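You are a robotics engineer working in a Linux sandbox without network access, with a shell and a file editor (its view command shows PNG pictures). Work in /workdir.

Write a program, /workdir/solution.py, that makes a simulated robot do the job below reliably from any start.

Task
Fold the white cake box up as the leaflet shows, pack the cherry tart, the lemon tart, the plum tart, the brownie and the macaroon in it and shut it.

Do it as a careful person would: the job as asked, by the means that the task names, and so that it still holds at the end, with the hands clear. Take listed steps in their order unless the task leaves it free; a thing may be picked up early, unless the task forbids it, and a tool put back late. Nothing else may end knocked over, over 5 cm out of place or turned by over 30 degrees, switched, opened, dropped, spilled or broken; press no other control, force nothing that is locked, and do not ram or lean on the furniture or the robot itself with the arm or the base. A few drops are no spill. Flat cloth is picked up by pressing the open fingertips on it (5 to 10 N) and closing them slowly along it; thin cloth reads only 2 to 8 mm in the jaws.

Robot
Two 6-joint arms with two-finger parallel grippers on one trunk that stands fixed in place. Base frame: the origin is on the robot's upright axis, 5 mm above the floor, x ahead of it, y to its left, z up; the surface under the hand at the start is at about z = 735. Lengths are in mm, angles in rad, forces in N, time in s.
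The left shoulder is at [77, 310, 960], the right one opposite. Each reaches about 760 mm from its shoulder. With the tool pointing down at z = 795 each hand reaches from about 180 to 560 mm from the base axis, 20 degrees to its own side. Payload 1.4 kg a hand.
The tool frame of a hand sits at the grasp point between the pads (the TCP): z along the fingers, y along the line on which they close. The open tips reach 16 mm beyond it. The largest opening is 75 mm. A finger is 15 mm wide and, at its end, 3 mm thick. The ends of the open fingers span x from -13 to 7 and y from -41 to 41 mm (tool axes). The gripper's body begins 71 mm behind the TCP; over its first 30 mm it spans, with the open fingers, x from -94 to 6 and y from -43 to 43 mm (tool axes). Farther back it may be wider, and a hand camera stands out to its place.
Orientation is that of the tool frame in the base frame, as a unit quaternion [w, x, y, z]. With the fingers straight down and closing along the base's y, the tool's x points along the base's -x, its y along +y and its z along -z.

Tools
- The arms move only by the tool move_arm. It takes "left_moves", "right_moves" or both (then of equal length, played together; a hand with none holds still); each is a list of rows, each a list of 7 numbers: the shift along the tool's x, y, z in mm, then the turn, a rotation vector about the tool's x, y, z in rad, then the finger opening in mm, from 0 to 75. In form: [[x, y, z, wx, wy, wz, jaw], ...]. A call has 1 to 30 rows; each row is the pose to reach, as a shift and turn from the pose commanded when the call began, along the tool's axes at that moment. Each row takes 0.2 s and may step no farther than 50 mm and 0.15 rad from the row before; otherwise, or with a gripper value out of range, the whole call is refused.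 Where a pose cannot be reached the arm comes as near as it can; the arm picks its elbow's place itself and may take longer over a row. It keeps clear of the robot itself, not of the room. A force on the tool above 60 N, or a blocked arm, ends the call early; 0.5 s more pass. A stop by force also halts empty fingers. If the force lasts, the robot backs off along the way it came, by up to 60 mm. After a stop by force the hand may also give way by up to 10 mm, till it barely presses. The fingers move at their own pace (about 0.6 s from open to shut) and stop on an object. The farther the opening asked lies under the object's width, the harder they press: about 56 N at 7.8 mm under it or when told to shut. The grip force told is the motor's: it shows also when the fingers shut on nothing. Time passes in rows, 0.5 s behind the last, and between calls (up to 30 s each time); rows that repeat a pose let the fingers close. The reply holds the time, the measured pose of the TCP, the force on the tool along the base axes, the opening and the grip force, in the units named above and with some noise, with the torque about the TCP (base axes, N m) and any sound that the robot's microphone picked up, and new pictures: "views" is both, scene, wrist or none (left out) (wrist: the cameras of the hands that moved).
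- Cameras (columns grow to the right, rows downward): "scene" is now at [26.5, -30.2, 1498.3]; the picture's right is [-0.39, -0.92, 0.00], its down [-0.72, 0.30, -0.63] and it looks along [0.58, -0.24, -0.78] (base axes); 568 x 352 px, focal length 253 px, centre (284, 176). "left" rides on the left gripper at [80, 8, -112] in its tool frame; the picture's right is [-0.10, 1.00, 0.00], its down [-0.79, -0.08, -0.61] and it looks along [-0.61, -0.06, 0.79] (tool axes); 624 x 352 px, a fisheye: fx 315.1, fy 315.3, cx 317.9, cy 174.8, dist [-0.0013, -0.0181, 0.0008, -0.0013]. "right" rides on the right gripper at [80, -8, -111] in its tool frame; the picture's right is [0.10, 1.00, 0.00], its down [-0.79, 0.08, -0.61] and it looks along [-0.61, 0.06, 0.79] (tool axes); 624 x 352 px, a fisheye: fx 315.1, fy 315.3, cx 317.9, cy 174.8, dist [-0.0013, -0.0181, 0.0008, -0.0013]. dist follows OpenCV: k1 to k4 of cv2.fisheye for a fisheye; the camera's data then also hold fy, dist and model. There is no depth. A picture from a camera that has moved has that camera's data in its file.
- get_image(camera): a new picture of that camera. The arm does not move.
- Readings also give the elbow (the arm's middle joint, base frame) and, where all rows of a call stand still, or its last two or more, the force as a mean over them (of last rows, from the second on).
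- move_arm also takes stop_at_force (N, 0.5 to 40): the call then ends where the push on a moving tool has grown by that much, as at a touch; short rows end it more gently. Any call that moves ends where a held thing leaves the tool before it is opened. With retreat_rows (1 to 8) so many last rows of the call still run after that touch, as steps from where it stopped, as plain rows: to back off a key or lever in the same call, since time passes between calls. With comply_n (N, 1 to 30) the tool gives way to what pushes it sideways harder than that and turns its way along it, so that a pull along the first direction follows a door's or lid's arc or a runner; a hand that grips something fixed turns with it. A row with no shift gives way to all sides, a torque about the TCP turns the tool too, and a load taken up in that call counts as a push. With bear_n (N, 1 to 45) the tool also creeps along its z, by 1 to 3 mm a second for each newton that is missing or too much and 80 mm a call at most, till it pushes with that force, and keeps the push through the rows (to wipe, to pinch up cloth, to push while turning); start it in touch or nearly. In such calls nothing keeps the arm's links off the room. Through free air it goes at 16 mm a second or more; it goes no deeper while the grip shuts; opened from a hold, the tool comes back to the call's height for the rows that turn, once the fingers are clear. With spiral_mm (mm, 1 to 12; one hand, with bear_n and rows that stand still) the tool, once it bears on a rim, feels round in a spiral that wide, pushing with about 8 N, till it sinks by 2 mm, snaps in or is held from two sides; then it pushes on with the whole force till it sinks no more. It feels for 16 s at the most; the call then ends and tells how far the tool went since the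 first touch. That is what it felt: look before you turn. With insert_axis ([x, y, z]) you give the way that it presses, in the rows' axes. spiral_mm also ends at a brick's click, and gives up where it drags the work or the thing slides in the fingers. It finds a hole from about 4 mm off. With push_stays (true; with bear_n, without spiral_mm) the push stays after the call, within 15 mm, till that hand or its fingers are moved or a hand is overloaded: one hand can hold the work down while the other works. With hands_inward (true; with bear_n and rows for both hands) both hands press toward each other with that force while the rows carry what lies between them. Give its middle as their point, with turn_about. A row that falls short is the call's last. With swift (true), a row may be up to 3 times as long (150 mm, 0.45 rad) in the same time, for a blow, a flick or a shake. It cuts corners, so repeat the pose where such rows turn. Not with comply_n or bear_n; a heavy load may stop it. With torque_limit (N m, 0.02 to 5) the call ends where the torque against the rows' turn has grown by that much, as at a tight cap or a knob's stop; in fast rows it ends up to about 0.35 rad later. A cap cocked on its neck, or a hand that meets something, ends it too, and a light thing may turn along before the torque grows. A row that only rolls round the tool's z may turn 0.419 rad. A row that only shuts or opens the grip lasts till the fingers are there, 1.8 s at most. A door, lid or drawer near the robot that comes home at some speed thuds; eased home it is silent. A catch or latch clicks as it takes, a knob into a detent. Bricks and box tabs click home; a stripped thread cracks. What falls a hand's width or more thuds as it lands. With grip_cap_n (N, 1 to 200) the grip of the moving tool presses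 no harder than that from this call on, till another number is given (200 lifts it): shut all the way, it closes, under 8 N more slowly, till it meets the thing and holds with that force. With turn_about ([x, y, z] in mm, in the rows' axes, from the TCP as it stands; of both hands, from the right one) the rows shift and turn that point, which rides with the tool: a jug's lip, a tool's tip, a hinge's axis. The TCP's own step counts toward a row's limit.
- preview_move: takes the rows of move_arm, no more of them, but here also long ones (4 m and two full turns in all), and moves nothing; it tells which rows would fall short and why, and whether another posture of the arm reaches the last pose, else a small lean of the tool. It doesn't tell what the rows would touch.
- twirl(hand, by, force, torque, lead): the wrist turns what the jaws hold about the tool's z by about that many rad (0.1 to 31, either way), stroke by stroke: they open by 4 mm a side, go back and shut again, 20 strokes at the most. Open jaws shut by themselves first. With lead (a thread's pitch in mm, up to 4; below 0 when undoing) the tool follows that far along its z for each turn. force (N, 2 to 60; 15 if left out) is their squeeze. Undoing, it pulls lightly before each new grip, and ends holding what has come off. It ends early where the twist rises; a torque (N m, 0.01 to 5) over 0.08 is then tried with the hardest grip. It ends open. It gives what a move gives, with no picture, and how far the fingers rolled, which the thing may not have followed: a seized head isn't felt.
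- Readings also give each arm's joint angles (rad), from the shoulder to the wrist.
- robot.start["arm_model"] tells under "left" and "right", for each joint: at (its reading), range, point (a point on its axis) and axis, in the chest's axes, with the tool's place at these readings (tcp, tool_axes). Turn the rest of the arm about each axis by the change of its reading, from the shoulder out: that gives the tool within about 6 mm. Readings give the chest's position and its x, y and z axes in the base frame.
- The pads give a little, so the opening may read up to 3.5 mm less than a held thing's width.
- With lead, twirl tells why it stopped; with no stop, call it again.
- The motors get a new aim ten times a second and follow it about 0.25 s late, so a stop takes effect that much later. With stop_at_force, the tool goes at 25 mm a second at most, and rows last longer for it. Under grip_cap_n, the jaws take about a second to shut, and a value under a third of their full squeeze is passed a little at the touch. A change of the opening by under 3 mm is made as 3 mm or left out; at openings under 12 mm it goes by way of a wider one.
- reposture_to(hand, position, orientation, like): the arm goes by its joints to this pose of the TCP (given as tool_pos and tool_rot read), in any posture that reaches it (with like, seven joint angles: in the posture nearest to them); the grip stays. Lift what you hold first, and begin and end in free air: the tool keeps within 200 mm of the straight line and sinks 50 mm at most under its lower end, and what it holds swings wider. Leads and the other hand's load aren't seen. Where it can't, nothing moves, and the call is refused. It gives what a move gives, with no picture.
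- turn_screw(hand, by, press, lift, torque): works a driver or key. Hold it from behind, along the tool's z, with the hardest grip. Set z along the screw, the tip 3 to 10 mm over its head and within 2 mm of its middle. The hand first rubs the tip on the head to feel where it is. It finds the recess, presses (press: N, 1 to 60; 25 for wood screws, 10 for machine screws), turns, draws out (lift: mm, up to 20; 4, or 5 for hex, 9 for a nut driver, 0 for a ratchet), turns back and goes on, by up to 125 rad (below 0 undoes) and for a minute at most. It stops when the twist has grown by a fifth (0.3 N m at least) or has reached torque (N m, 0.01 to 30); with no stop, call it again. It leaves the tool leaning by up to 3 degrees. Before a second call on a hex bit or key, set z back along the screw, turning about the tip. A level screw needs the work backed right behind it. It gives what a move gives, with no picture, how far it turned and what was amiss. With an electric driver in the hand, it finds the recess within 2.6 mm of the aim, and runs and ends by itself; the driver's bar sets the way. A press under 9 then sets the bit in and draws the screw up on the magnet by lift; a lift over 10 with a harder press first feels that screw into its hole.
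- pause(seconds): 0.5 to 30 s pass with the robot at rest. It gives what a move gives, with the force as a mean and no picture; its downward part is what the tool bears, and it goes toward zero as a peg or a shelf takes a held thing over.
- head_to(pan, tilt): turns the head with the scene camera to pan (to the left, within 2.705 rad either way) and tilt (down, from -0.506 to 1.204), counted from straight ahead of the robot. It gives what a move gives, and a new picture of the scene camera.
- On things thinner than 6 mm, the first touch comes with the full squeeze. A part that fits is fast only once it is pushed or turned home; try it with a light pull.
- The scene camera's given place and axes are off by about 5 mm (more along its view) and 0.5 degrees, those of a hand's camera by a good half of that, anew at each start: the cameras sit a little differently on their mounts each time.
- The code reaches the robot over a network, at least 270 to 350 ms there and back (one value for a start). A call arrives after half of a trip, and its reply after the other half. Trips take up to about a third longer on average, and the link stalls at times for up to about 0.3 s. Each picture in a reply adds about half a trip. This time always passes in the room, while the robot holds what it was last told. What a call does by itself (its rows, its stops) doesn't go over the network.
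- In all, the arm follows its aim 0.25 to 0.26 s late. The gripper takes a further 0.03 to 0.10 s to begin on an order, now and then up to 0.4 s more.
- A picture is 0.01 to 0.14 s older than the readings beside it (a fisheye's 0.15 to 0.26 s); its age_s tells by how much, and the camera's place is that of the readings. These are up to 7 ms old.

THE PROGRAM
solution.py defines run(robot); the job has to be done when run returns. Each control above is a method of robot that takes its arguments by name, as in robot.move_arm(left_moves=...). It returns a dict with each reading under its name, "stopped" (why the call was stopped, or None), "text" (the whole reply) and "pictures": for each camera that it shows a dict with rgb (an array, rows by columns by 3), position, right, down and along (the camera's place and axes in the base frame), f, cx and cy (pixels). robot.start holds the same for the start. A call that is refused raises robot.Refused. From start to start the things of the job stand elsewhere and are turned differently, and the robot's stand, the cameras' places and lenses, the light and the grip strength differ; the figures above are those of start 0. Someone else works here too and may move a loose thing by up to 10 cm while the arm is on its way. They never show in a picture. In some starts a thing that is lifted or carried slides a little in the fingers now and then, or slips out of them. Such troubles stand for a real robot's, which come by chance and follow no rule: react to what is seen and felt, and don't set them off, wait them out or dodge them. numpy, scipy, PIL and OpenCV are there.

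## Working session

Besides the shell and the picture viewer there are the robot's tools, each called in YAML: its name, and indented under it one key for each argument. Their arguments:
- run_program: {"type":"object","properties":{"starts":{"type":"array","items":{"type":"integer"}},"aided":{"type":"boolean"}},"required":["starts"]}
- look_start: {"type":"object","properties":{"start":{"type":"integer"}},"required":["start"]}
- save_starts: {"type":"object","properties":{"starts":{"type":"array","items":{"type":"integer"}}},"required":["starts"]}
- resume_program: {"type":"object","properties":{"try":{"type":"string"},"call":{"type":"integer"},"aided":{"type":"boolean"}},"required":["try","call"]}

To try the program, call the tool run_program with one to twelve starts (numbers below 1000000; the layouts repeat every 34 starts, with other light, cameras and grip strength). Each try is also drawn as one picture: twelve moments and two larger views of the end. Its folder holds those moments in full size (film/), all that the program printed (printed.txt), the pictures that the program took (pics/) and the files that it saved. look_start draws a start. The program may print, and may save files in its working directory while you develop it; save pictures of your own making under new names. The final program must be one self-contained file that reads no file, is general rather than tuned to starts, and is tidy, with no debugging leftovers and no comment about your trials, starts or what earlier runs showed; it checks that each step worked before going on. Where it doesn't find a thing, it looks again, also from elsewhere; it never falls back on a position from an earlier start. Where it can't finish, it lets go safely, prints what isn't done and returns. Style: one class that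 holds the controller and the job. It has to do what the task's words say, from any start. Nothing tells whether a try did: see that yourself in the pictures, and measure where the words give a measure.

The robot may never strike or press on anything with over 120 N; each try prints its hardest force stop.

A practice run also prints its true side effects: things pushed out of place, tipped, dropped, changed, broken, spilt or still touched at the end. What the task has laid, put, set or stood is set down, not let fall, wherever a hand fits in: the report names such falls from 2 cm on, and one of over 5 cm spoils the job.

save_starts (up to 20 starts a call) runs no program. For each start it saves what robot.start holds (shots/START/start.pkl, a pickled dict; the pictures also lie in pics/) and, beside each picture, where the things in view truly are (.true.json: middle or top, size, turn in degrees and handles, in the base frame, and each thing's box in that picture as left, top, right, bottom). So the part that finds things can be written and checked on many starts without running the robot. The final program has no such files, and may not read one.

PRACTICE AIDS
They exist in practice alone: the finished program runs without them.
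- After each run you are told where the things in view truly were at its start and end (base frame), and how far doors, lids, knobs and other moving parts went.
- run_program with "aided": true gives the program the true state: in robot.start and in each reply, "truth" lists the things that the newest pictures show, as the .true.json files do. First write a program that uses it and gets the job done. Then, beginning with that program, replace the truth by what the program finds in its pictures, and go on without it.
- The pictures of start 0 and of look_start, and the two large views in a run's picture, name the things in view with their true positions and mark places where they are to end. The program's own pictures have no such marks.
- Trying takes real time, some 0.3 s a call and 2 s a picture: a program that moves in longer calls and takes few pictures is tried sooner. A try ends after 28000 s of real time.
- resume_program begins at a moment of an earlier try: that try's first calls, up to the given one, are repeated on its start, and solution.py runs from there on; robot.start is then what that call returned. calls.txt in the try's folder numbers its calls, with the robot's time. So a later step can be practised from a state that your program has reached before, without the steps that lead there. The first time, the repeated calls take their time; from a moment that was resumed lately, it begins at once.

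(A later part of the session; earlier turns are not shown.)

View /tmp/a.png

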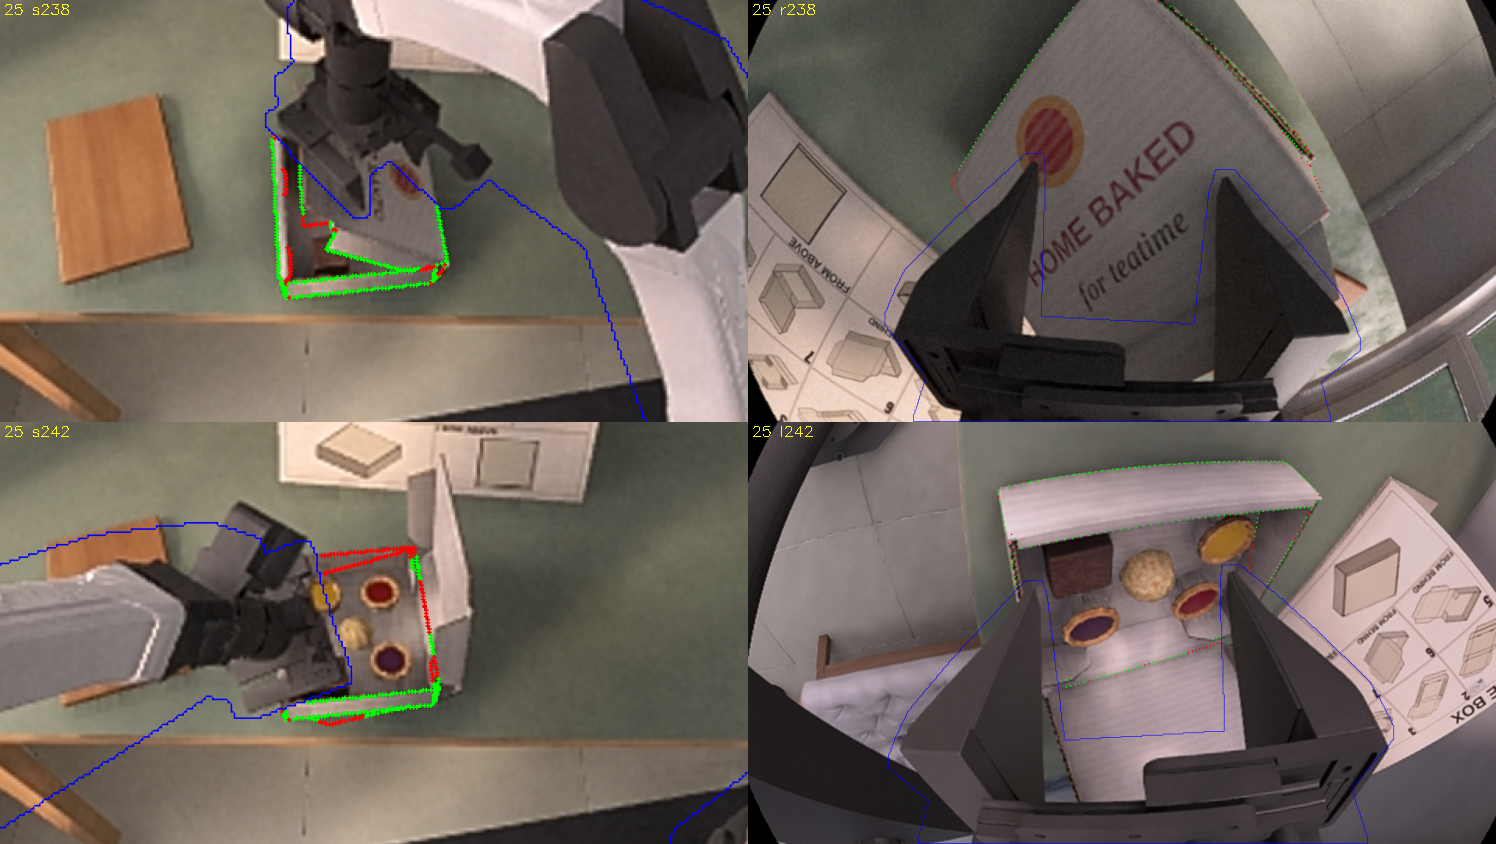

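```bash
cd /workdir; python3 - <<'E'
p='/workdir/dev/p7_shut.py'; s=open(p).read()
a=s.index('    def is_shut('); b=s.index('    def on_flap(')
s=s[:a]+s[b:]
a=s.index('    def shut(self')
s=s[:a]+'''    def bring_down(self, front, rear):
        """One hand swings the lid over and stops the box; the other tucks the flap in."""
        at = partial(self.before, front)
        self.park(*HANDS)
        self.hover('right', lambda: self.lid_ways(rear)[0][0])
        self.hover('left', lambda: at((25, 60)))
        self.move(left=[at((12, 24)), at((2, 24))], speed=60, hold=1)
        swing, leave = self.lid_ways(rear)
        self.move(right=swing, speed=60, hold=2)
        self.loosen(6, 2, back=(90, 2), lid=(max(47, self.angle('lid')), 6))
        self.see(self.move(left=[at((10, 26)), at((30, 70)), at((25, 130))], speed=80, hold=2, views='both'))
        self.tuck(front)
        self.loosen(back=(87, 2), lid=(95, 2), flap=(84, 5))
        self.see(self.move(right=leave, left=[at((60, 130))], speed=80, hold=8, views='both'), 'back', 'lid')

    def shut(self, choice):
        """Brings the lid down, if it is not, and sees with both hands away that it lies level and hides the pastries."""
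        def level():
            return self.angle('back') > 80 and abs(self.angle('back') + self.angle('lid') - 182) < 5

        try:
            if not level():
                self.bring_down(*choice)
            self.park(*HANDS)
            view = self.views(self.call('get_image', camera='scene')['pictures'])[0]
            places = {kind: np.r_[apply(self.box(), [*points.mean(0)[:2], CARD]), 0] for kind, points in self.packed.items()}
            if not level() or sum(self.spot(view, kind, place[None])[0] > .17 for kind, place in places.items()) > 1:
                raise Trouble('the lid does not stay down')
        except Trouble:
            if self.angle('lid') > 30:
                self.loosen(back=(52, 8), lid=(48, 8), flap=(55, 10))
            raise
'''
open(p,'w').write(s)
E
cat > /tmp/t2.py <<'E'
import sys; sys.path.insert(0,'/workdir/dev')
from ov import *
for a in sys.argv[1:]:
    run,ns=a.split(':'); L=load(runs(run.replace('_','_start'))[0])
    for n in map(int,ns.split(',')):
        s,r,e=at(L,n); view=s.views({'scene':r['pictures']['scene']})[0]
        print(run,n,[round(s.spot(view,k,np.r_[S.apply(s.box(),[*p.mean(0)[:2],3]),0][None])[0],2) for k,p in s.packed.items()])
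E
dev/part.sh 068_25 221 'shut the lid' 'shut the lid'; python3 /tmp/t2.py 068_25:242 068_26:237,255 072_26:236 | sed 's/np.float..//g'; cat dev/p3_survey.py dev/p5_plan.py
```

```text
068_25 242 [(0.65), (0.19), (0.51), (0.26), (0.39)]
068_26 237 [(0.62), (0.59), (0.5), (0.67), (0.49)]
068_26 255 [(0.64), (0.61), (0.47), (0.65), (0.49)]
072_26 236 [(-0.0), (-0.0), (0.0), (0.0), (0.04)]

    def calibrate(self, hand):
        """Learns a hand's true pose from two looks at the box, before that hand first works."""
        if hand in self.calibrated:
            return
        found, brightest = False, self.robot.start['pictures'][hand]['rgb']
        spot = min(apply(self.box(), [[0, -110, 0], [0, 0, 0]]), key=lambda point: np.linalg.norm(point - PARKED[hand].pose[:3, 3]))
        looks = [(205, (0, 40, -40, 80, -80)), (260, (70, -70, 40, -40, 0)), (190, (-30, 30, 0)), (200, (30, 60, -60, 0))]
        for count, (distance, rolls) in enumerate(looks):
            if found and count > 1:
                break
            vantage = self.vantage(hand, spot, distance, rolls)
            self.park(OTHER[hand])
            reply = self.travel(hand, vantage, 75., hold=2, views='both')
            brightest = np.maximum(brightest, reply['pictures'][hand]['rgb'])
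            found = found or self.find_fingertips(hand, {**reply['pictures'][hand], 'rgb': brightest})
            self.see(reply)
            self.learn_white(self.views({hand: reply['pictures'][hand]})[0])
        self.calibrated.add(hand)

    # ------------------------------------------------------------------ the table and what is on it

    def from_above(self, view, places, height):
        """A picture's colours at places on a level plane, and which of the places it shows."""
        name, picture, _, mask = view
        local = apply(inverse(self.camera(name, picture)), np.dstack([places, np.full(places.shape[:2], height)]))
        pixels = project(picture, local)
        shown = np.all((pixels > 1) & (pixels < np.array(mask.shape[::-1]) - 2), -1) & (unit(local)[..., 2] > .5)
        return sample(picture['rgb'].astype(np.float32), pixels), shown & (sample(mask, pixels) == 0)

    def likely_states(self, view, yaws):
        """For each yaw the state in which the box's outline best matches the scene's edges, the best first."""
        rgb, shown = self.from_above(view, GRID, self.x[2] + CARD)
        slope = -np.dstack(np.gradient(self.whiteness({'rgb': rgb}))) * shown[..., None]
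        slope = cv2.GaussianBlur(slope / np.maximum(np.linalg.norm(slope, axis=2, keepdims=True), .05), (0, 0), 1.)
        found = []
        for yaw in yaws:
            x = self.x.copy()
            x[5] = yaw
            eye, level = apply(inverse(self.box(x)), view[1]['position']), self.box(x)[:2, :3].T
            _, points, normals, _ = self.visible_rims(eye, x)
            points = eye + (points - eye) * (eye[2] - CARD) / (eye[2] - points[:, 2:])
            kernel = np.zeros((201, 201, 2), np.float32)
            np.add.at(kernel, tuple(np.clip(np.round(points @ level / CELL + 100), 0, 200).astype(int).T), normals @ level)
            match = sum(cv2.filter2D(slope[..., i], -1, kernel[..., i], borderType=cv2.BORDER_CONSTANT) for i in (0, 1))
            x[:2] = GRID.reshape(-1, 2)[match.argmax()]
            found.append((match.max() / len(points), x))
        return [x for _, x in sorted(found, key=lambda item: -item[0])]

    def map_table(self, view):
        """Finds the table's top, the pastry board and whatever else stands on the table."""
        rgb, shown = self.from_above(view, GRID, self.x[2])
        blank = np.zeros(shown.shape, bool)
        blank[tuple(np.clip(cells(self.box_points())[:, ::-1].round(), 0, np.array(blank.shape) - 1).astype(int).T)] = True
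        blank = grown(blank, 3)
        tint = np.log(cv2.GaussianBlur(rgb, (0, 0), .8) + 6)
        red, green, blue = np.moveaxis(tint - np.median(tint[blank & shown], 0), 2, 0)
        greenness = green - .7 * red - .3 * blue
        greenness /= np.percentile(greenness[grown(blank, 8) & ~blank & shown], 65)
        bare = opened((greenness > .5) & shown, 2)
        bare &= largest_patch(grown(bare, 2) | blank)
        top = convex(bare)
        board = convex(largest_patch(opened((red - green > .15) & top, 2)))
        if not board.any():
            raise Trouble('the pastry board is not to be seen')
        doubtful = shown & ~blank & ~grown(board, 3) & (GRID[..., 0] < self.x[0])
        top &= beyond_edge(top * np.where(doubtful, np.clip(greenness - .65, -.25, .25), .05))
        standing = opened(top & shown & ~bare & ~blank & ~grown(board, 3), 6)
        self.board, self.table, self.free = board, depth(top), depth(~board & ~standing & (GRID[..., 0] > 130))
        foot = GRID[standing & grown(~standing, 1) & (GRID[..., 0] < 850)][::4]
        leaning_back = [[*place + .35 * z * unit(place), self.x[2] + z] for place in foot for z in range(10, 280, 30)]
        self.scenery = {'standing': np.reshape(leaning_back, (-1, 3)),
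                        'board': np.insert(GRID[::3, ::3][board[::3, ::3]], 2, self.x[2] + 36, 1)}

    def survey(self):
        """Parks the arms, finds the flat blank and maps the table, turning the head if need be."""
        self.move(speed=250, **{hand: [Way(self.forward(hand, q)[0], 75.) for q in np.linspace(
            self.joints(hand), self.solve(hand, PARKED[hand].pose), 12)] for hand in HANDS})
        for pan in (-.15, -.5, .25):
            views = self.views(self.call('head_to', pan=pan, tilt=1.)['pictures'])
            x, P, tally = self.fit(views, self.likely_states(views[0], np.radians(np.arange(0, 360, 3)))[0], (12, 9, 6, 6))
            if self.sound(tally):
                self.x, self.P = x, P
                self.map_table(views[0])
                self.calibrate('right')
                self.map_table(views[0])
                self.learn_white(views[0])
                self.find_pastries(views[0])
                with suppress(Trouble):
                    self.calibrate('left')
                return
        raise Trouble('the flat box is not to be seen')

    # ------------------------------------------------------------------ moving the box to where the arms reach

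    @staticmethod
    def laid(places, points):
        """Points of the box frame, seen from above, for each place (x, y, yaw) of the box."""
        spots = (places[:, 0] + 1j * places[:, 1])[:, None] + np.exp(1j * places[:, 2:]) * (points[:, 0] + 1j * points[:, 1])
        return np.dstack([spots.real, spots.imag])

    def footing(self, places):
        """For places of the box: how far it keeps from other things, and how far its floor and all of it are on the table."""
        points = apply(inverse(self.box()), self.box_points())[:, :2]
        hull = points[ConvexHull(points).vertices]
        outline = cells(self.laid(places, finer([*hull, hull[0]], 6)))
        floor = cells(self.laid(places, np.array(PANELS['floor'][3])))
        return sample(self.free, outline).min(1), sample(self.table, floor).min(1), sample(self.table, outline).min(1)

    def slide_path(self, target):
        """Places along the shortest clear way for the box to the target; None if there is none."""
        middle = apply(inverse(self.box()), self.box_points()).mean(0, keepdims=True)
        ends = np.array([self.x[PLACE], target])
        ends[:, :2] = self.laid(ends, middle)[:, 0]
        turn, paths = wrapped(target[2] - self.x[5]), []
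        for by in [turn] + [turn - 2 * np.pi * np.sign(turn)] * int(abs(turn) > 2):
            ends[1, 2] = ends[0, 2] + by
            for dx, dy, share in product(range(-120, 121, 30), range(-120, 121, 30), (.5, .1, .9)):
                via = np.array([*ends[:, :2].mean(0) + [dx, dy], ends[0, 2] + by * share])
                paths.append(finer([ends[0], via, ends[1]], 6 + int(4 * abs(turn))))
        paths = np.array(sorted(paths, key=lambda path: np.linalg.norm(np.diff(path, axis=0) * [1, 1, 150], axis=1).sum()))
        places = paths.reshape(-1, 3)
        places[:, :2] = self.laid(places, -middle)[:, 0]
        free, floor, _ = (part.reshape(len(paths), -1) for part in self.footing(places))
        clear = (free.min(1) > min(free[0, 0] - 1, 12)) & (floor.min(1) > min(floor[0, 0] - 1, -60))
        return places.reshape(paths.shape)[clear.argmax()] if clear.any() else None

    def pinching(self, grip, place, height=18, jaw=0):
        """The jaws upright round a wall of the box, if that lay at the place."""
        name, stance = grip
        x = self.x.copy()
        x[PLACE] = place
        return self.fingertip(self.box(x) @ inverse(self.box()) @ self.crease(name), stance,
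                              (-3.4 if name == 'front' else 1, height), 0, jaw)

    def slide_grip(self, path):
        """The wall and stance by which the box gets farthest along a path, and that part of the path."""
        points, best = self.obstacles(box=False), (1, None)
        own = self.box_points()
        at_first = np.vstack([points, own[own[:, 2] > self.x[2] + 75], self.contents()])
        walls = [name for name in ('sideR', 'sideL', 'front') if self.angle(name) > 70]
        for stance, name in product(self.stances(('right', 'left'), (0, 35, -35), (0, 15, 28)), walls):
            if self.room(stance.hand, [self.pinching((name, stance), path[0], z, 44) for z in (18, 70)], at_first) > 3:
                count = 0
                while count < len(path) and self.room(
                        stance.hand, [self.pinching((name, stance), path[count], z) for z in (18, 70)], points) > 3:
                    count += 1
                best = max(best, (count, (name, stance)), key=lambda item: item[0])
                if count == len(path):
                    break
        return best[1], path[:best[0]]

    def slide(self, target):
        """Takes the box by a standing wall and slides it to a place, with new grips as they are needed."""
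        for _ in range(6):
            if np.linalg.norm(target[:2] - self.x[:2]) < 8 and abs(wrapped(target[2] - self.x[5])) < .05:
                return
            path = self.slide_path(target)
            grip, path = (None, None) if path is None else self.slide_grip(path)
            if grip is None:
                break
            hand, at = grip[1].hand, partial(self.pinching, grip)
            self.calibrate(hand)
            self.park(OTHER[hand])
            self.hover(hand, lambda: at(self.x[PLACE], 70, 44))
            if np.linalg.norm(path[0, :2] - self.x[:2]) > 10:
                continue
            here, there = self.x[PLACE], path[-1]
            self.move(**{hand: [at(here, 70, 44), at(here, 18, 44), at(here)]}, speed=80, hold=5, grip=25)
            if self.reading[hand + '_gripper_width'] > 14:
                raise Trouble('the jaws did not close on the wall')
            self.move(**{hand: [at(place) for place in path[1:]]}, speed=70, hold=2)
            self.x[PLACE] = there
            self.see(self.move(**{hand: [at(there, 18, 44)] * 3 + [at(there, 70, 44)]}, speed=80, hold=2, grip=200, views='both'))
        raise Trouble('the box cannot be slid to where the arms reach it')

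    def drag(self, step):
        """Draws the box under a fingertip to a place near by where the step has room."""
        shifts = np.array([shift for shift in product(range(-120, 121, 15), range(-120, 121, 15), [0]) if any(shift)])
        shifts = shifts[np.argsort(np.linalg.norm(shifts, axis=1) + np.linalg.norm(self.x[PLACE] + shifts - WORKPLACE, axis=1) / 2)]
        places = self.x[PLACE] + shifts
        free, floor, _ = self.footing(np.vstack([places + 10 * unit(shifts), self.x[PLACE]]))
        best, shift = 0, None
        for i in np.flatnonzero((free > min(free[-1] - 1, 12))[:-1] & (floor[:-1] > 15)):
            merit = self.prospects(places[i], [step])
            if merit > best + .03:
                best, shift = merit, shifts[i] + 10 * unit(shifts[i])
            if best > 1.3:
                break
        if shift is None:
            raise Trouble('there is no place at which the arms reach the box')
        points = self.obstacles()

        def ways(option):
            hand, lean = option
            spot = apply(self.box(), [0, 60, CARD + .1 * lean])
            R, force = self.downward(hand, spot, lean=lean), -12 * UP

            def at(offset, push=0 * UP):
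                return Way(pose(R, spot + offset - R @ TIP), 0., np.r_[push, np.cross(R @ TIP, push)])

            return [at(60 * UP), at(5 * UP), at(-UP)._replace(speed=30), at(0, force), at(0, force + 4 * unit(shift)),
                    at(shift, force + 4 * unit(shift)), at(shift, force), at(shift + 3 * UP), at(shift + 70 * UP)]

        room, option = self.roomiest(product(('right', 'left'), (20, 35, 45)), lambda each: self.room(each[0], ways(each), points))
        if room < 0:
            raise Trouble('the box is out of reach')
        hand = option[0]
        self.calibrate(hand)
        self.hover(hand, lambda: ways(option)[0])
        reply = self.move(**{hand: ways(option)}, speed=60, hold=2, views='both')
        self.x[PLACE] += shift
        self.loosen(20, 8)
        self.see(reply)

    def prospects(self, place, steps):
        """For how many of the steps in a row there is room with the box at a place; the fraction tells how much."""
        saved, least, count = self.x, AMPLE, 0
        self.x = saved.copy()
        self.x[PLACE] = place
        for step in steps:
            room = step.plan()[0]
            if room < ENOUGH + 5:
                break
            least, count = min(least, room), count + 1
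        self.x = saved
        return count and count + least / AMPLE / 2

    def best_place(self, steps):
        """A free place for the box at which the most steps can be done; None if the first can be done nowhere."""
        shifts = np.array(list(product(range(-75, 136, 15), range(-225, 126, 25), np.radians(range(-40, 41, 8)))))
        places = WORKPLACE + shifts
        free, floor, whole = self.footing(places)
        cost = ((shifts / [30, 60, .22]) ** 2).sum(1) + np.clip(20 - whole, 0, 60) / 12
        places = places[[i for i in np.argsort(cost) if free[i] > 18 and floor[i] > 8]]
        best, few = (0, None), [*places[:24], *places[24:300:8], *places[300::25]]
        for count, place in enumerate([*few, *places[24:]]):
            if best[0] > len(steps) or best[0] and count >= len(few):
                break
            merit = self.prospects(place, steps)
            if merit > best[0] and self.slide_path(place) is not None:
                best = (merit, place)
        return best[1]

    def make_room(self, steps):
        """Moves the box if the first of the steps lacks room. Returns how the hands stand for that step."""
        room, choice = steps[0].plan()
        if room < ENOUGH:
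            if self.slide_grip([self.x[PLACE]] * 2)[0] is None or self.failures == 2:
                self.drag(steps[0])
            elif (place := self.best_place(steps)) is not None:
                self.slide(place)
            room, choice = steps[0].plan()
        if room < 0:
            raise Trouble('the arms do not reach')
        return choice
```

resume_program:
  try: "068_start25"
  call: 221
  aided: true

```text
start 25: the program ran to its end; ended at 1052 s after 17 calls; force stops 1, the hardest at 94 N; side effects: none; picture: runs/073_start25/film.png
truly, at the start (base frame, mm): white cake box middle [487.0, -136.0, 745.0], turned 157.0 degrees; cherry tart middle [609.0, 199.0, 767.0], turned 9.0 degrees; white cake box inside top [486.0, -137.0, 747.0], turned 157.0 degrees; lemon tart middle [530.0, 187.0, 767.0], turned 46.0 degrees; plum tart middle [451.0, 175.0, 767.0], turned 83.0 degrees; brownie middle [563.0, 267.0, 768.0], turned 17.0 degrees; macaroon middle [474.0, 254.0, 768.0], turned 9.0 degrees; white cake box right side middle [379.0, -90.0, 745.0], turned to 0.0 degrees (shut 90.0, open 0.0); white cake box right back ear middle [338.0, -189.0, 745.0], turned to 0.0 degrees (shut 90.0, open 0.0); white cake box right front ear middle [421.0, 10.0, 745.0], turned to 0.0 degrees (shut 90.0, open 0.0); white cake box back wall middle [446.0, -235.0, 745.0], turned to -0.0 degrees (shut 90.0, open 0.0); white cake box right lid wing middle [306.0, -290.0, 745.0], turned to 0.0 degrees (shut 90.0, open 0.0); white cake box front wall middle [528.0, -37.0, 745.0], turned to -0.0 degrees (shut 90.0, open 0.0); cooling board middle [524.0, 224.0, 750.0], turned 99.0 degrees; white cake box lid middle [407.0, -329.0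, 745.0], turned to 0.0 degrees (shut 90.0, open 0.0); white cake box wall top middle [538.0, -15.0, 745.0], turned to -0.0 degrees (shut 90.0, open 0.0)
truly, at the end (base frame, mm): white cake box middle [433.0, -82.0, 745.0], turned 178.0 degrees; white cake box inside top [433.0, -83.0, 747.0], turned 178.0 degrees; white cake box right back ear middle [357.0, -162.0, 766.0], turned to 89.3 degrees (shut 90.0, open 0.0); white cake box back wall middle [430.0, -169.0, 766.0], turned to 87.6 degrees (shut 90.0, open 0.0); cooling board middle [524.0, 224.0, 750.0], turned 99.0 degrees
truly, parts that move: white cake box right side turns from 90 (shut) to 0 (open) degrees: 0 at the start, 0 to 144.9 on the way, 89.5 at the end; white cake box right back ear turns from 90 (shut) to 0 (open) degrees: 0 at the start, -19.2 to 169.3 on the way, 89.3 at the end; white cake box right front ear turns from 90 (shut) to 0 (open) degrees: 0 at the start, -18.9 to 145.6 on the way, 89.5 at the end; white cake box back wall turns from 90 (shut) to 0 (open) degrees: -0 at the start, -1.2 to 90.7 on the way, 87.6 at the end; white cake box right lid wing turns from 90 (shut) to 0 (open) degrees: 0 at the start, 0 to 155.6 on the way, 87.3 at the end; white cake box front wall turns from 90 (shut) to 0 (open) degrees: -0 at the start, -0.1 to 92.6 on the way, 89.3 at the end; white cake box lid turns from 90 (shut) to 0 (open) degrees: 0 at the start, -1.2 to 94.8 on the way, 94.8 at the end; white cake box wall top turns from 90 (shut) to 0 (open) degrees: -0 at the start, -0.1 to 130.4 on the way, 93.8 at the end
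```

```bash
cd /workdir; dev/nt.sh 073_25; dev/nt.sh 068_27 0 56
```

```text
221 SHUT THE LID (l+1/0/8 r-1/0/22) room 31 cpu 0
223 see 0.48 
228 see 0.69 
229 [[-51, 105], [-17, 86]] -29 F [5. 0. 3.] w 36.1 g 0.1 [90, 68, 76] [435.0, -84.0, 745.0] 0
230 see 0.88 moved [-0.9 -11.2 0.1] 
230 [[-42, 89], [-8, 70]] -29 F [-7. 5. 1.] w 36.1 g 0.2 [85, 79, 81] [435.0, -84.0, 745.0] 0
231 [[-50, 87], [-17, 69]] -29 F [-3. 6. 1.] w 36.3 g 1.7 [85, 79, 106] [435.0, -84.0, 745.0] 0
232 [[-48, 62], [-14, 43]] -28 F [0. 3. 2.] w 36.3 g 1.8 [86, 87, 106] [434.0, -84.0, 745.0] 0
233 [[-49, 38], [22, 25]] -10 F [-0. 0. 7.] w 69.9 g 1.0 [89, 93, 86] [433.0, -82.0, 745.0] 0
234 [[-48, 79], [23, 66]] -10 F [2. -1. -1.] w 69.9 g 0.0 [88, 95, 85] [433.0, -82.0, 745.0] 0
235 see 0.79 back=86 lid=96 moved [-1.4 5.4 1.2] ERR inner 98/85 ERR sideL 95/90
238 END t 1051 cpu 11
 3 tips right True [2.9 -1.8 -6.5]
 3 see 0.85 moved [-3. 5.3 -0.1] 
 6 tips left True [-3. 2. 0.1]
 7 FOLD ONE SIDE UP (sideR l-1/25/12) room 32 cpu 0
 12 bend sideR plan 58 jaw 42 w 41 g 0.1
 13 see 0.96 sideR=9 
 14 bend sideR plan 64 jaw 49 w 51 g 6.7
 15 see 0.95 sideR=29 
 17 bend sideR plan 163 jaw 11 w 12 g 5.3
 18 see 0.82 sideR=77 moved [3.3 2.6 -0.6] 
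 18 FOLD THE OTHER SIDE UP (sideL l+1/-25/22) room 27 cpu 0
 22 bend sideL plan 58 jaw 42 w 45 g 0.0
 23 see 0.81 sideL=0 moved [1.2 3.3 0.1] 
 26 bend sideL plan 58 jaw 42 w 43 g 0.2
 27 see 0.83 sideL=2 
 30 bend sideL plan 60 jaw 42 w 42 g 0.1
 31 see 0.82 sideL=0 
 34 bend sideL plan 58 jaw 42 w 44 g 0.1
 35 see 0.81 sideL=0 
 38 bend sideL plan 58 jaw 42 w 44 g 0.1
 39 see 0.82 sideL=0 moved [0.5 3.1 0.3] 
 42 bend sideL plan 58 jaw 42 w 41 g 0.1
 43 see 0.80 sideL=0 
 43 FAIL a flap springs back too far ['<lambda>:1838', 'fold_flap:1148']
 45 see 0.84 sideR=76 sideL=-0 
 45 FOLD THE OTHER SIDE UP (sideL l+1/-50/22) room 28 cpu 0
 50 bend sideL plan 58 jaw 42 w 43 g 0.0
 51 see 0.81 sideL=0 
 53 bend sideL plan 58 jaw 42 w 40 g 0.1
 54 see 0.80 sideL=-0 
 56 bend sideL plan 58 jaw 42 w 44 g 0.0
```

```bash
cd /workdir; dev/nt.sh 068_25 108 135; python3 dev/tips.py 068_27 left sideL 19 27 sideL;  python3 dev/tips.py 068_27 left sideR 9 13 sideR; python3 dev/bx.py 068_27 18 23
```

```text
108 [[-10, 4], [3, 3]] -4 F [1. -1. 2.] w 10.8 g 41.9 [90, 70, 107, 90, '-', 88, 88] [427.0, -86.0, 746.0] 0
109 [[-24, 68], [18, 68]] 0 F [-0. 1. -1.] w 39.7 g 0.0 [90, 70, 107, 90, '-', 88, 88] [425.0, -88.0, 745.0] 0
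109 see 0.84 front=91 inner=109 ERR top 81/70
114 see 0.70 ERR top 81/71
114 FAIL the tabs did not click home ['double_wall:1340']
116 see 0.85 front=90 inner=111 ERR top 82/71
116 ROLL THE INNER WALL OVER AND LOCK ITS TABS (r+1/-50/12 l+1/45/0) room 11 cpu 1
117 see 0.74 ERR top 81/71
119 [[-10, 6], [1, 5]] -3 F [6. -7. 1.] w 8.4 g 59.7 [90, 71, 110, '-', '-', 88, 88] [426.0, -89.0, 750.0] 3
120 [[-23, 69], [20, 70]] 0 F [0. 0. -1.] w 40.5 g 0.0 [90, 70, 108, '-', '-', 88, 88] [426.0, -83.0, 745.0] 0
120 see 0.83 front=90 inner=110 moved [1.3 3.2 0.1] ERR top 81/70
124 FAIL the tabs did not click home ['double_wall:1340']
126 see 0.63 front=88 inner=111 ERR top 81/70
126 ROLL THE INNER WALL OVER AND LOCK ITS TABS (r+1/-50/12 l+1/45/0) room 11 cpu 1
128 see 0.73 ERR top 81/70
130 [[-10, 5], [1, 5]] -3 F [2. -4. 2.] w 8.6 g 60.2 [90, 72, 108, 90, '-', 88, 88] [427.0, -86.0, 749.0] 2
131 !! heard: click, click squeeze_home
131 [[-23, 70], [19, 70]] 0 F [3. -3. -2.] w 39.5 g 0.1 [89, 81, 98, 90, '-', 88, 88] [427.0, -81.0, 745.0] 0
131 see 0.85 front=90 inner=110 ERR inner 110/98
133 see 0.71 
135 see 0.60 
135 FOLD THE RIGHT WING IN r+1/0/0 room 20 cpu 0
19 hover [[-26, 64], [51, 63]] 0 goal [[-28, 62], [50, 62]] 0 F [6. 5. 0.] w 74.5 g 0.2 {'sideL': 0}
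20 bend [[-29, -3], [47, -6]] -2 goal [[-28, 5], [49, 1]] -3 F [ 1. -2. 26.] w 74.3 g 0.0 {'sideL': 0}
21 balance [[-29, -3], [47, -6]] -2 goal [[-28, 5], [49, 1]] -3 F [ 1. -2. 25.] w 74.3 g 0.0 {'sideL': 0}
22 bend [[-33, -5], [8, 19]] 30 goal [[-22, 10], [15, 34]] 32 F [ 4.  1. 25.] w 44.8 g 0.0 {'sideL': 0}
23 unbend [[-31, 66], [47, 66]] 0 goal [[-31, 70], [46, 70]] 0 F [ 4.  3. -0.] w 75.1 g 0.1 {'sideL': 0}
24 bend [[-31, -4], [46, -6]] -2 goal [[-28, 5], [49, 1]] -3 F [ 1. -2. 26.] w 74.7 g 0.1 {'sideL': 0}
25 balance [[-31, -4], [46, -7]] -2 goal [[-28, 5], [49, 0]] -3 F [-1. -4. 26.] w 74.7 g 0.1 {'sideL': 0}
26 bend [[-34, -5], [6, 17]] 29 goal [[-22, 10], [15, 34]] 32 F [ 2.  1. 24.] w 42.8 g 0.2 {'sideL': 0}
27 unbend [[-32, 66], [46, 66]] 0 goal [[-30, 71], [47, 71]] 0 F [-3. -2. -2.] w 74.7 g 0.0 {'sideL': 0}
9 bend [[-23, -2], [54, -3]] -1 goal [[-28, 4], [49, 0]] -3 F [ 2. -1. 25.] w 75.1 g 0.0 {'sideR': 0}
10 balance [[-23, -2], [55, -4]] -1 goal [[-28, 4], [49, -1]] -4 F [ 1. -2. 25.] w 75.1 g 0.0 {'sideR': 0}
11 balance [[-22, -2], [55, -4]] -1 goal [[-28, 4], [49, -2]] -4 F [-1. -2. 26.] w 75.1 g 0.1 {'sideR': 0}
12 bend [[-24, -2], [13, 20]] 30 goal [[-22, 9], [16, 33]] 32 F [-2.  0. 25.] w 40.9 g 0.1 {'sideR': 10}
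13 unbend [[-29, 65], [48, 65]] 0 goal [[-31, 69], [46, 69]] 0 F [ 7.  1. -2.] w 74.9 g 0.0 {'sideR': 10}
18 unbend [490.   6. 749. 218.] true [492.0, 5.0, 751.0] 218.0 tilt 0 
19 hover [488.   7. 751. 218.] true [492.0, 5.0, 751.0] 218.0 tilt 0 
20 bend [488.   7. 751. 218.] true [492.0, 6.0, 751.0] 218.0 tilt 0 
21 balance [488.   7. 751. 218.] true [492.0, 6.0, 751.0] 218.0 tilt 0 
22 bend [488.   7. 751. 218.] true [495.0, 9.0, 751.0] 217.0 tilt 0 
23 unbend [489.  10. 751. 218.] true [493.0, 9.0, 751.0] 218.0 tilt 0 
```

```bash
cd /workdir; cat > dev/e_x.py <<'E'
def exp(s):
    st=Stance('left',1,-25,22); h='left'; name='sideL'
    at=partial(s.astride,s.crease(name),st,27)
    for tilt in (-3,-6):
        s.move(left=[at(0,75,58),at(tilt,75,5),at(tilt,75,-1)._replace(speed=30),at(tilt,75,press=PRESS)],speed=100,hold=2,views='both'); rep(s,h,name,name)
        axis = unit(gap(at(0, 75).pose, at(10, 75).pose)[3:]); s.say('off',1000*np.array(s.reading[h+'_moment'])@axis/(75*s.reading[h+'_ft_force'][2]), s.joints(h).round(2))
        s.move(left=[at(tilt,75,press=PRESS)._replace(jaw=59.)]*4,hold=3,grip=19,views='wrist'); rep(s,h,name,name)
        s.move(left=[at(8,66,press=PRESS)._replace(jaw=55.)],speed=45,hold=2,views='wrist'); rep(s,h,name,name)
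        s.move(left=[at(0,75,press=8),at(0,75,3),at(0,75,58)],grip=200)
E
dev/mk.sh dev/e_x.py runs/068_start27 19; python3 dev/tips.py 068_25 left front 100 113 front top inner; grep -n "force" runs/068_start25/calls.txt | head -5; dev/nt.sh 068_25 | grep '!!'
```

```text
100 hover [[461, 241], [537, 241]] 0 goal [[462, 241], [538, 241]] 0 F [-3. -2. -1.] w 75.0 g 0.1 {'front': 55, 'top': 65, 'inner': 49}
101 bend [[461, 241], [537, 241]] 0 goal [[462, 241], [538, 241]] 0 F [-2. -2. -3.] w 75.0 g 0.0 {'front': 84, 'top': 58, 'inner': 47}
102 roll_down [[31, 92], [66, 40]] -56 goal [[29, 93], [64, 41]] -56 F [ 3. -1. -1.] w 60.0 g 0.0 {'front': 84, 'top': 58, 'inner': 47}
103 roll_down [[-40, 37], [5, -4]] -42 goal [[-43, 43], [3, 1]] -42 F [-0.  8. 21.] w 58.7 g 0.0 {'front': 84, 'top': 58, 'inner': 47}
104 roll_down [[-40, 37], [5, -4]] -42 goal [[-43, 43], [3, 1]] -42 F [ 1. 10. 21.] w 58.7 g 0.0 {'front': 87, 'top': 57, 'inner': 48}
105 roll_down [[-17, -5], [8, -12]] -16 goal [[-22, 8], [3, 0]] -17 F [-0.  6. 32.] w 23.6 g 1.0 {'front': 89, 'top': 60, 'inner': 100}
106 roll_down [[-17, -5], [8, -12]] -16 goal [[-22, 8], [3, 0]] -17 F [ 0.  6. 32.] w 23.4 g 0.0 {'front': 88, 'top': 73, 'inner': 87}
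107 park [[-16, -5], [8, -12]] -16 goal [[-22, 8], [3, 0]] -17 F [ 1.  6. 32.] w 23.4 g 0.0 {'front': 88, 'top': 76, 'inner': 84}
108 squeeze_home [[-10, 4], [3, 3]] -4 goal [[-5, 9], [-2, 9]] -3 F [ 1. -1.  2.] w 10.8 g 41.9 {'front': 90, 'top': 70, 'inner': 107}
109 squeeze_home [[-22, 67], [20, 68]] 0 goal [[-24, 72], [18, 72]] 0 F [-0.  1. -1.] w 39.7 g 0.0 {'front': 90, 'top': 70, 'inner': 107}
110 park [[465, 242], [541, 242]] 0 goal [[465, 241], [541, 241]] 0 F [ 1. -0. -0.] w 74.9 g 0.0 
111 hover [[465, 242], [541, 242]] 0 goal [[465, 241], [541, 241]] 0 F [3. 1. 1.] w 74.9 g 0.1 {'front': 90, 'top': 70, 'inner': 107}
112 press_home [[465, 242], [541, 242]] 0 goal [[465, 241], [541, 241]] 0 F [3. 0. 1.] w 74.9 g 0.2 {'front': 89, 'top': 71, 'inner': 106}
113 press_home [[465, 242], [541, 242]] 0 goal [[465, 241], [541, 241]] 0 F [1. 0. 1.] w 74.9 g 0.1 {'front': 89, 'top': 72, 'inner': 105}
 93 !! stopped in row 7 (left hand): the force on the tool passed its limit at 94 roll_down
131 !! heard: click, click squeeze_home
```

resume_program:
  try: "068_start27"
  call: 19
  aided: true

```text
start 27: the program ran to its end; ended at 104 s after 8 calls; force stops 0; side effects: none; picture: runs/074_start27/film.png
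truly, at the start (base frame, mm): white cake box middle [490.0, 3.0, 751.0], turned -142.0 degrees; cherry tart middle [563.0, 430.0, 773.0], turned 101.0 degrees; white cake box inside top [491.0, 2.0, 753.0], turned -142.0 degrees; lemon tart middle [577.0, 351.0, 773.0], turned 138.0 degrees; plum tart middle [591.0, 273.0, 773.0], turned 175.0 degrees; brownie middle [496.0, 381.0, 774.0], turned 109.0 degrees; macaroon middle [512.0, 293.0, 774.0], turned 101.0 degrees; white cake box right front ear middle [331.0, 16.0, 751.0], turned to -0.0 degrees (shut 90.0, open 0.0); white cake box right side middle [398.0, -69.0, 751.0], turned to -0.0 degrees (shut 90.0, open 0.0); white cake box wall top middle [409.0, 106.0, 751.0], turned to 0.0 degrees (shut 90.0, open 0.0); white cake box inner wall middle [395.0, 125.0, 751.0], turned to 0.0 degrees (shut 90.0, open 0.0); white cake box front wall middle [424.0, 87.0, 751.0], turned to -0.1 degrees (shut 90.0, open 0.0); white cake box right back ear middle [464.0, -153.0, 751.0], turned to 0.0 degrees (shut 90.0, open 0.0); cooling board middle [541.0, 344.0, 756.0], turned -169.0 degrees; white cake box left front ear middle [515.0, 161.0, 751.0], turned to -0.0 degrees (shut 90.0, open 0.0); white cake box back wall middle [556.0, -81.0, 751.0], turned to -0.0 degrees (shut 90.0, open 0.0)
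truly, at the end (base frame, mm): white cake box middle [493.0, 9.0, 751.0], turned -142.0 degrees; cherry tart middle [563.0, 430.0, 773.0], turned 101.0 degrees; white cake box inside top [495.0, 7.0, 753.0], turned -142.0 degrees; lemon tart middle [577.0, 351.0, 773.0], turned 138.0 degrees; plum tart middle [591.0, 273.0, 773.0], turned 175.0 degrees; brownie middle [496.0, 381.0, 774.0], turned 109.0 degrees; macaroon middle [512.0, 293.0, 774.0], turned 101.0 degrees; white cake box left side middle [586.0, 81.0, 751.0], turned to 0.1 degrees (shut 90.0, open 0.0); white cake box left front ear middle [518.0, 167.0, 751.0], turned to 0.1 degrees (shut 90.0, open 0.0); white cake box front wall middle [427.0, 93.0, 751.0], turned to 0.1 degrees (shut 90.0, open 0.0); white cake box left back ear middle [651.0, -3.0, 751.0], turned to 0.1 degrees (shut 90.0, open 0.0); white cake box wall top middle [413.0, 112.0, 751.0], turned to -0.0 degrees (shut 90.0, open 0.0); white cake box inner wall middle [398.0, 131.0, 752.0], turned to -0.0 degrees (shut 90.0, open 0.0); white cake box back wall middle [560.0, -76.0, 751.0], turned to -0.0 degrees (shut 90.0, open 0.0); white cake box right side middle [414.0, -54.0, 772.0], turned to 76.8 degrees (shut 90.0, open 0.0); white cake box right front ear middle [347.0, 32.0, 771.0], turned to -0.3 degrees (shut 90.0, open 0.0)
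truly, parts that move: white cake box right front ear turns from 90 (shut) to 0 (open) degrees: -0 at the start, -7 to -0 on the way, -0.3 at the end; white cake box right side turns from 90 (shut) to 0 (open) degrees: -0 at the start, -0 to 137.4 on the way, 76.8 at the end; white cake box wall top turns from 90 (shut) to 0 (open) degrees: 0 at the start, 0 to 0 on the way, -0 at the end; white cake box inner wall turns from 90 (shut) to 0 (open) degrees: 0 at the start, 0 to 0 on the way, -0 at the end; white cake box front wall turns from 90 (shut) to 0 (open) degrees: -0.1 at the start, -0.1 to 0.1 on the way, 0.1 at the end; white cake box right back ear turns from 90 (shut) to 0 (open) degrees: 0 at the start, -7 to 0 on the way, -0.3 at the end; white cake box left front ear turns from 90 (shut) to 0 (open) degrees: -0 at the start, -0 to 0.1 on the way, 0.1 at the end; white cake box back wall turns from 90 (shut) to 0 (open) degrees: -0 at the start, -0 to 0.1 on the way, -0 at the end
```

```bash
cd /workdir; dev/nt.sh 074_27; rm -f /tmp/*.png; python3 dev/ov.py 3 1 068_27:l:19 074_27:L:20,21,22,24,25
```

```text
 20 [[-30, -3], [47, -5]] -2 F [-1. -2. 26.] w 74.3 g 0.1 [0] [492.0, 6.0, 751.0] 0
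 20 off -0.38584420449976153 [0.4 1.1 1. 0.8 1.4 -0.5]
 21 [[-27, -3], [44, -6]] -2 F [-0. -3. 26.] w 68.6 g 15.0 [0] [494.0, 7.0, 751.0] 0
 22 [[-27, -4], [29, 4]] 7 F [-0. -1. 25.] w 54.4 g 0.0 [0] [495.0, 9.0, 751.0] 0
 24 [[-28, -3], [49, -6]] -3 F [-3. -7. 26.] w 74.5 g 0.1 [0] [494.0, 8.0, 751.0] 0
 24 off 0.16224180917254738 [0.4 1.1 0.9 0.8 1.3 -0.6]
 25 [[-18, -4], [48, -7]] -3 F [3. -1. 28.] w 64.1 g 10.6 [0] [496.0, 10.0, 751.0] 0
 26 [[-21, -4], [35, 5]] 9 F [3. 2. 24.] w 54.5 g 0.0 [0] [497.0, 11.0, 751.0] 0
 27 END t 103 cpu 1
```

View /tmp/a.png

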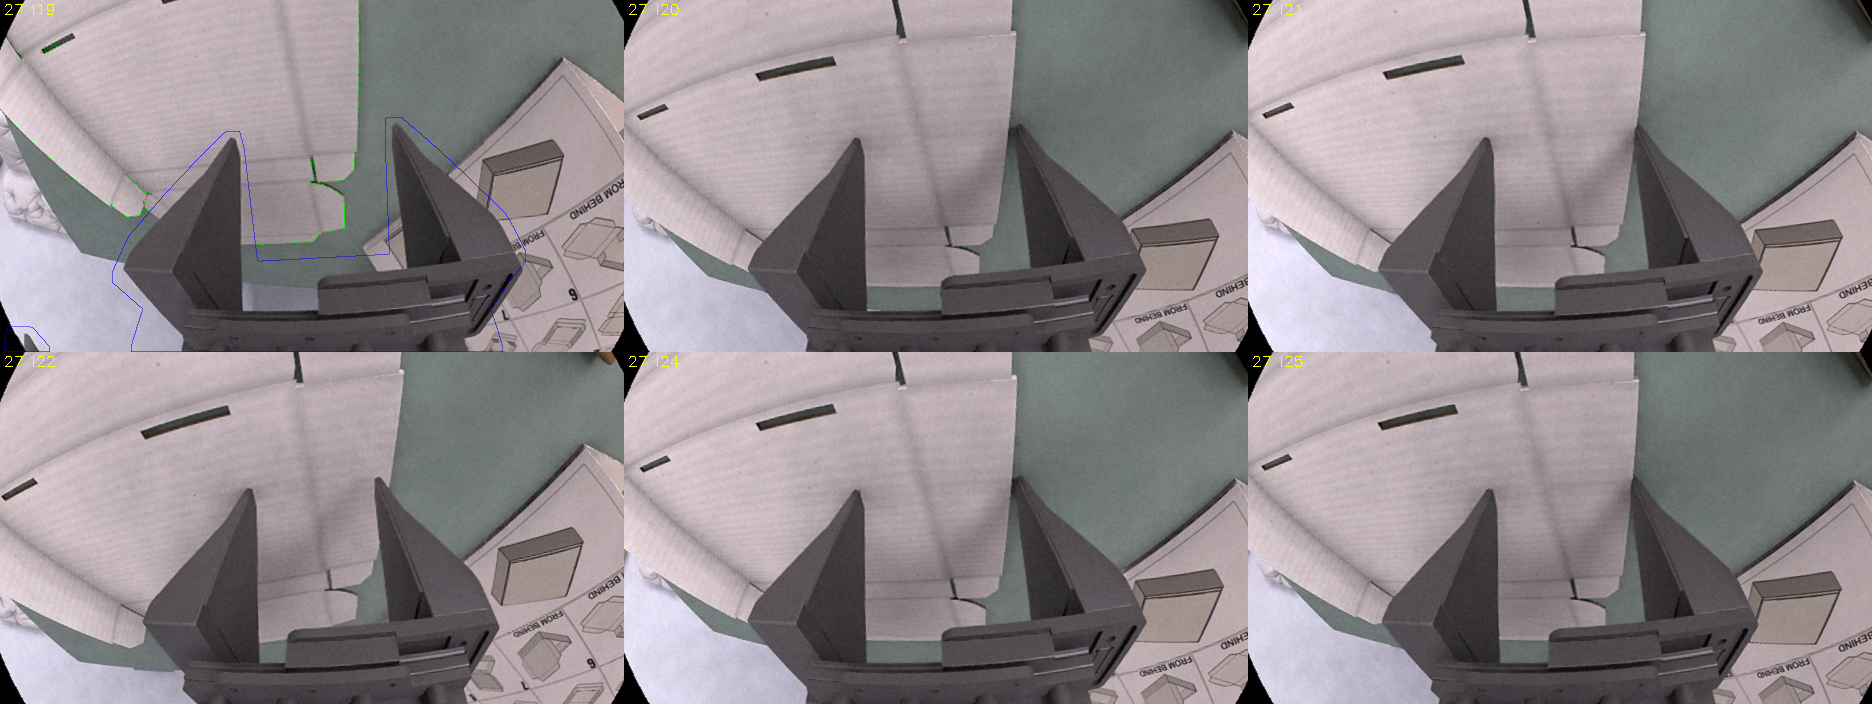

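```bash
cd /workdir; cat > dev/st_bend.py <<'E'
import glob,re,sys
for f in sorted(glob.glob('/workdir/runs/*/notes.txt')):
    if int(f.split('/')[3][:3])<int(sys.argv[1]): continue
    out=[];cur=None
    for l in open(f):
        m=re.match(r' *\d+ (?:FOLD|CREASE) (.*?) \(?(?:side. )?([lr][+-]1/-?\d+/-?\d+)\)? room',l)
        if m and 'EAR' not in l: cur=[m[2]]; out.append(cur)
        elif re.match(r' *\d+ [A-Z]{4}',l) and 'FAIL' not in l: cur=None
        elif cur and (m:=re.search(r'see [\d.]+ (\w+)=(-?\d+)',l)):
            if len(cur)==1: cur.insert(0,m[1])
            cur.append(m[2])
    if out: print(f.split('/')[3].replace('start',''),' | '.join(' '.join(c[:8]) for c in out))
E
python3 dev/st_bend.py 45
```

```text
051_12 sideR r+1/-25/0 25 49 79 | sideL r-1/25/12 25 47 76 81
051_14 sideR r+1/50/-12 27 49 78 | sideL r-1/0/0 26 45 78
051_15 sideR r+1/50/0 5 25 75 81 | sideL r-1/50/0 -1 2 25 76 82
051_5 sideR r-1/-25/0 26 48 79 | sideL r-1/50/-12 0 6 29 77
052_13 sideL r+1/0/0 25
052_17 sideL r+1/0/0 23
052_20 sideL r+1/0/-12 0 0 0 -0 0 0
052_21 sideR r+1/-50/22 24 50 78 | sideL r+1/0/0 2 23
055_16 sideR l-1/50/22 27 50 48 | sideR r-1/-50/-12 78 | sideL r-1/50/22 27 41 76 82 | top r+1/0/22 15 24 32 37 78 | front r+1/0/12 20 29
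055_18 sideL r+1/0/0 23 39 77 | sideR r+1/25/-12 25 42 78
055_24 sideR r+1/0/12 23 42 78 | sideL r-1/50/22 26 42 78 | top r+1/0/22 15 23 31 41 79 | front r+1/0/0 18 32 | wingR r+1/-25/0 32 88 | wingL r-1/25/-12 -1 2 35 86 | flap r-1/0/0 36 60 | back r-1/0/24 16 | r-1/30/24
063_24 top r+1/0/22 44 49 58 | front r+1/0/0 16 23 39
068_25 sideR r+1/0/12 23 41 78 | sideL r-1/50/22 24 41 77 | top r+1/0/12 13 21 30 41 74 | front r+1/0/12 16 35 | wingR r+1/0/0 33 86 | wingL r-1/-25/0 24 84 | flap r-1/25/12 25 58
068_26 sideR r+1/-50/-12 1 25 41 94 | sideL r-1/0/12 26 42 80 | top r+1/0/0 14 23 30 41 67 | front r+1/0/0 11 19 36 | wingR r+1/0/0 21 85 | wingL r+1/0/0 23 80 89 | flap r-1/0/0 22 56
068_27 sideR l-1/25/12 9 29 77 | sideL l+1/-25/22 0 2 0 0 0 0 | sideL l+1/-50/22 0 -0 1 0 0 0 | sideL l+1/-25/22 0 1 1 1 1 1 | sideL l+1/-25/22 2 2 3 4 3 3
068_28 sideR r-1/-50/-12 -0 0 1 0 0 0 | sideL r+1/-25/0 27 42 76 82 | sideR r+1/-50/-12 26 41 77 82 | top r+1/0/12 14 24 30 43 69 | front r+1/0/0 14 22 32
```

```bash
cd /workdir; cat > dev/e_x.py <<'E'
def exp(s):
    st=Stance('left',1,-25,22); h='left'; name='sideL'
    for press,grip,push in ((24,19,0),(24,19,6),(34,28,8)):
        fr=s.crease(name)
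        def at(tilt,jaw,height=0,press=0,push=0): return s.fingertip(fr,st,(-27.5,CARD+height),tilt,jaw,(-push,-press),-jaw/2-2.5)
        s.say('---',press,grip,push); tilt=-5
        s.move(left=[at(0,75,58),at(tilt,75,5),at(tilt,75,-1)._replace(speed=30),at(tilt,75,0,press)],speed=100,hold=1); rep(s,h,name,name)
        s.move(left=[at(tilt,75,0,press,push)._replace(jaw=55.)]*4,hold=1,grip=grip); rep(s,h,name,name)
        for tilt in (-1,1,3,5):
            s.move(left=[at(tilt,66,0,press,push)._replace(jaw=55.)],speed=45); rep(s,h,name,name)
        s.see(s.move(left=[at(0,75,press=8),at(0,75,3),at(0,75,58)],grip=200,hold=2,views='both'),name)
E
dev/mk.sh dev/e_x.py runs/068_start27 19
```

```text
(no output)
```

resume_program:
  try: "068_start27"
  call: 19
  aided: true

```text
start 27: the program ran to its end; ended at 124 s after 21 calls; force stops 0; side effects: none; picture: runs/075_start27/film.png
truly, at the start (base frame, mm): white cake box middle [490.0, 3.0, 751.0], turned -142.0 degrees; cherry tart middle [563.0, 430.0, 773.0], turned 101.0 degrees; white cake box inside top [491.0, 2.0, 753.0], turned -142.0 degrees; lemon tart middle [577.0, 351.0, 773.0], turned 138.0 degrees; plum tart middle [591.0, 273.0, 773.0], turned 175.0 degrees; brownie middle [496.0, 381.0, 774.0], turned 109.0 degrees; macaroon middle [512.0, 293.0, 774.0], turned 101.0 degrees; white cake box right front ear middle [331.0, 16.0, 751.0], turned to -0.0 degrees (shut 90.0, open 0.0); white cake box right side middle [398.0, -69.0, 751.0], turned to -0.0 degrees (shut 90.0, open 0.0); white cake box wall top middle [409.0, 106.0, 751.0], turned to 0.0 degrees (shut 90.0, open 0.0); white cake box inner wall middle [395.0, 125.0, 751.0], turned to 0.0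 degrees (shut 90.0, open 0.0); white cake box front wall middle [424.0, 87.0, 751.0], turned to -0.1 degrees (shut 90.0, open 0.0); white cake box right back ear middle [464.0, -153.0, 751.0], turned to 0.0 degrees (shut 90.0, open 0.0); cooling board middle [541.0, 344.0, 756.0], turned -169.0 degrees; white cake box left front ear middle [515.0, 161.0, 751.0], turned to -0.0 degrees (shut 90.0, open 0.0); white cake box back wall middle [556.0, -81.0, 751.0], turned to -0.0 degrees (shut 90.0, open 0.0)
truly, at the end (base frame, mm): white cake box middle [409.0, -30.0, 751.0], turned -140.0 degrees; cherry tart middle [563.0, 430.0, 773.0], turned 101.0 degrees; white cake box inside top [410.0, -31.0, 753.0], turned -140.0 degrees; lemon tart middle [577.0, 351.0, 773.0], turned 138.0 degrees; plum tart middle [591.0, 273.0, 773.0], turned 175.0 degrees; brownie middle [496.0, 381.0, 774.0], turned 109.0 degrees; macaroon middle [512.0, 293.0, 774.0], turned 101.0 degrees; white cake box left side middle [498.0, 46.0, 751.0], turned to 0.1 degrees (shut 90.0, open 0.0); white cake box left front ear middle [427.0, 129.0, 751.0], turned to 0.1 degrees (shut 90.0, open 0.0); white cake box left back ear middle [567.0, -36.0, 751.0], turned to 0.1 degrees (shut 90.0, open 0.0); white cake box front wall middle [339.0, 52.0, 751.0], turned to 0.1 degrees (shut 90.0, open 0.0); white cake box wall top middle [324.0, 70.0, 751.0], turned to -0.0 degrees (shut 90.0, open 0.0); white cake box back wall middle [478.0, -112.0, 751.0], turned to 0.0 degrees (shut 90.0, open 0.0); white cake box inner wall middle [308.0, 88.0, 752.0], turned to -0.0 degrees (shut 90.0, open 0.0); white cake box left lid wing middle [628.0, -122.0, 751.0], turned to 0.0 degrees (shut 90.0,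 open 0.0); white cake box right side middle [331.0, -96.0, 772.0], turned to 76.5 degrees (shut 90.0, open 0.0)
truly, parts that move: white cake box right front ear turns from 90 (shut) to 0 (open) degrees: -0 at the start, -0.3 to -0 on the way, -0.3 at the end; white cake box right side turns from 90 (shut) to 0 (open) degrees: -0 at the start, -0 to 76.9 on the way, 76.5 at the end; white cake box wall top turns from 90 (shut) to 0 (open) degrees: 0 at the start, 0 to 0 on the way, -0 at the end; white cake box inner wall turns from 90 (shut) to 0 (open) degrees: 0 at the start, 0 to 0 on the way, -0 at the end; white cake box front wall turns from 90 (shut) to 0 (open) degrees: -0.1 at the start, -0.1 to 0.1 on the way, 0.1 at the end; white cake box right back ear turns from 90 (shut) to 0 (open) degrees: 0 at the start, 0 to 0 on the way, 0 at the end; white cake box left front ear turns from 90 (shut) to 0 (open) degrees: -0 at the start, -0 to 0.1 on the way, 0.1 at the end; white cake box back wall turns from 90 (shut) to 0 (open) degrees: -0 at the start, -0 to -0 on the way, 0 at the end
```

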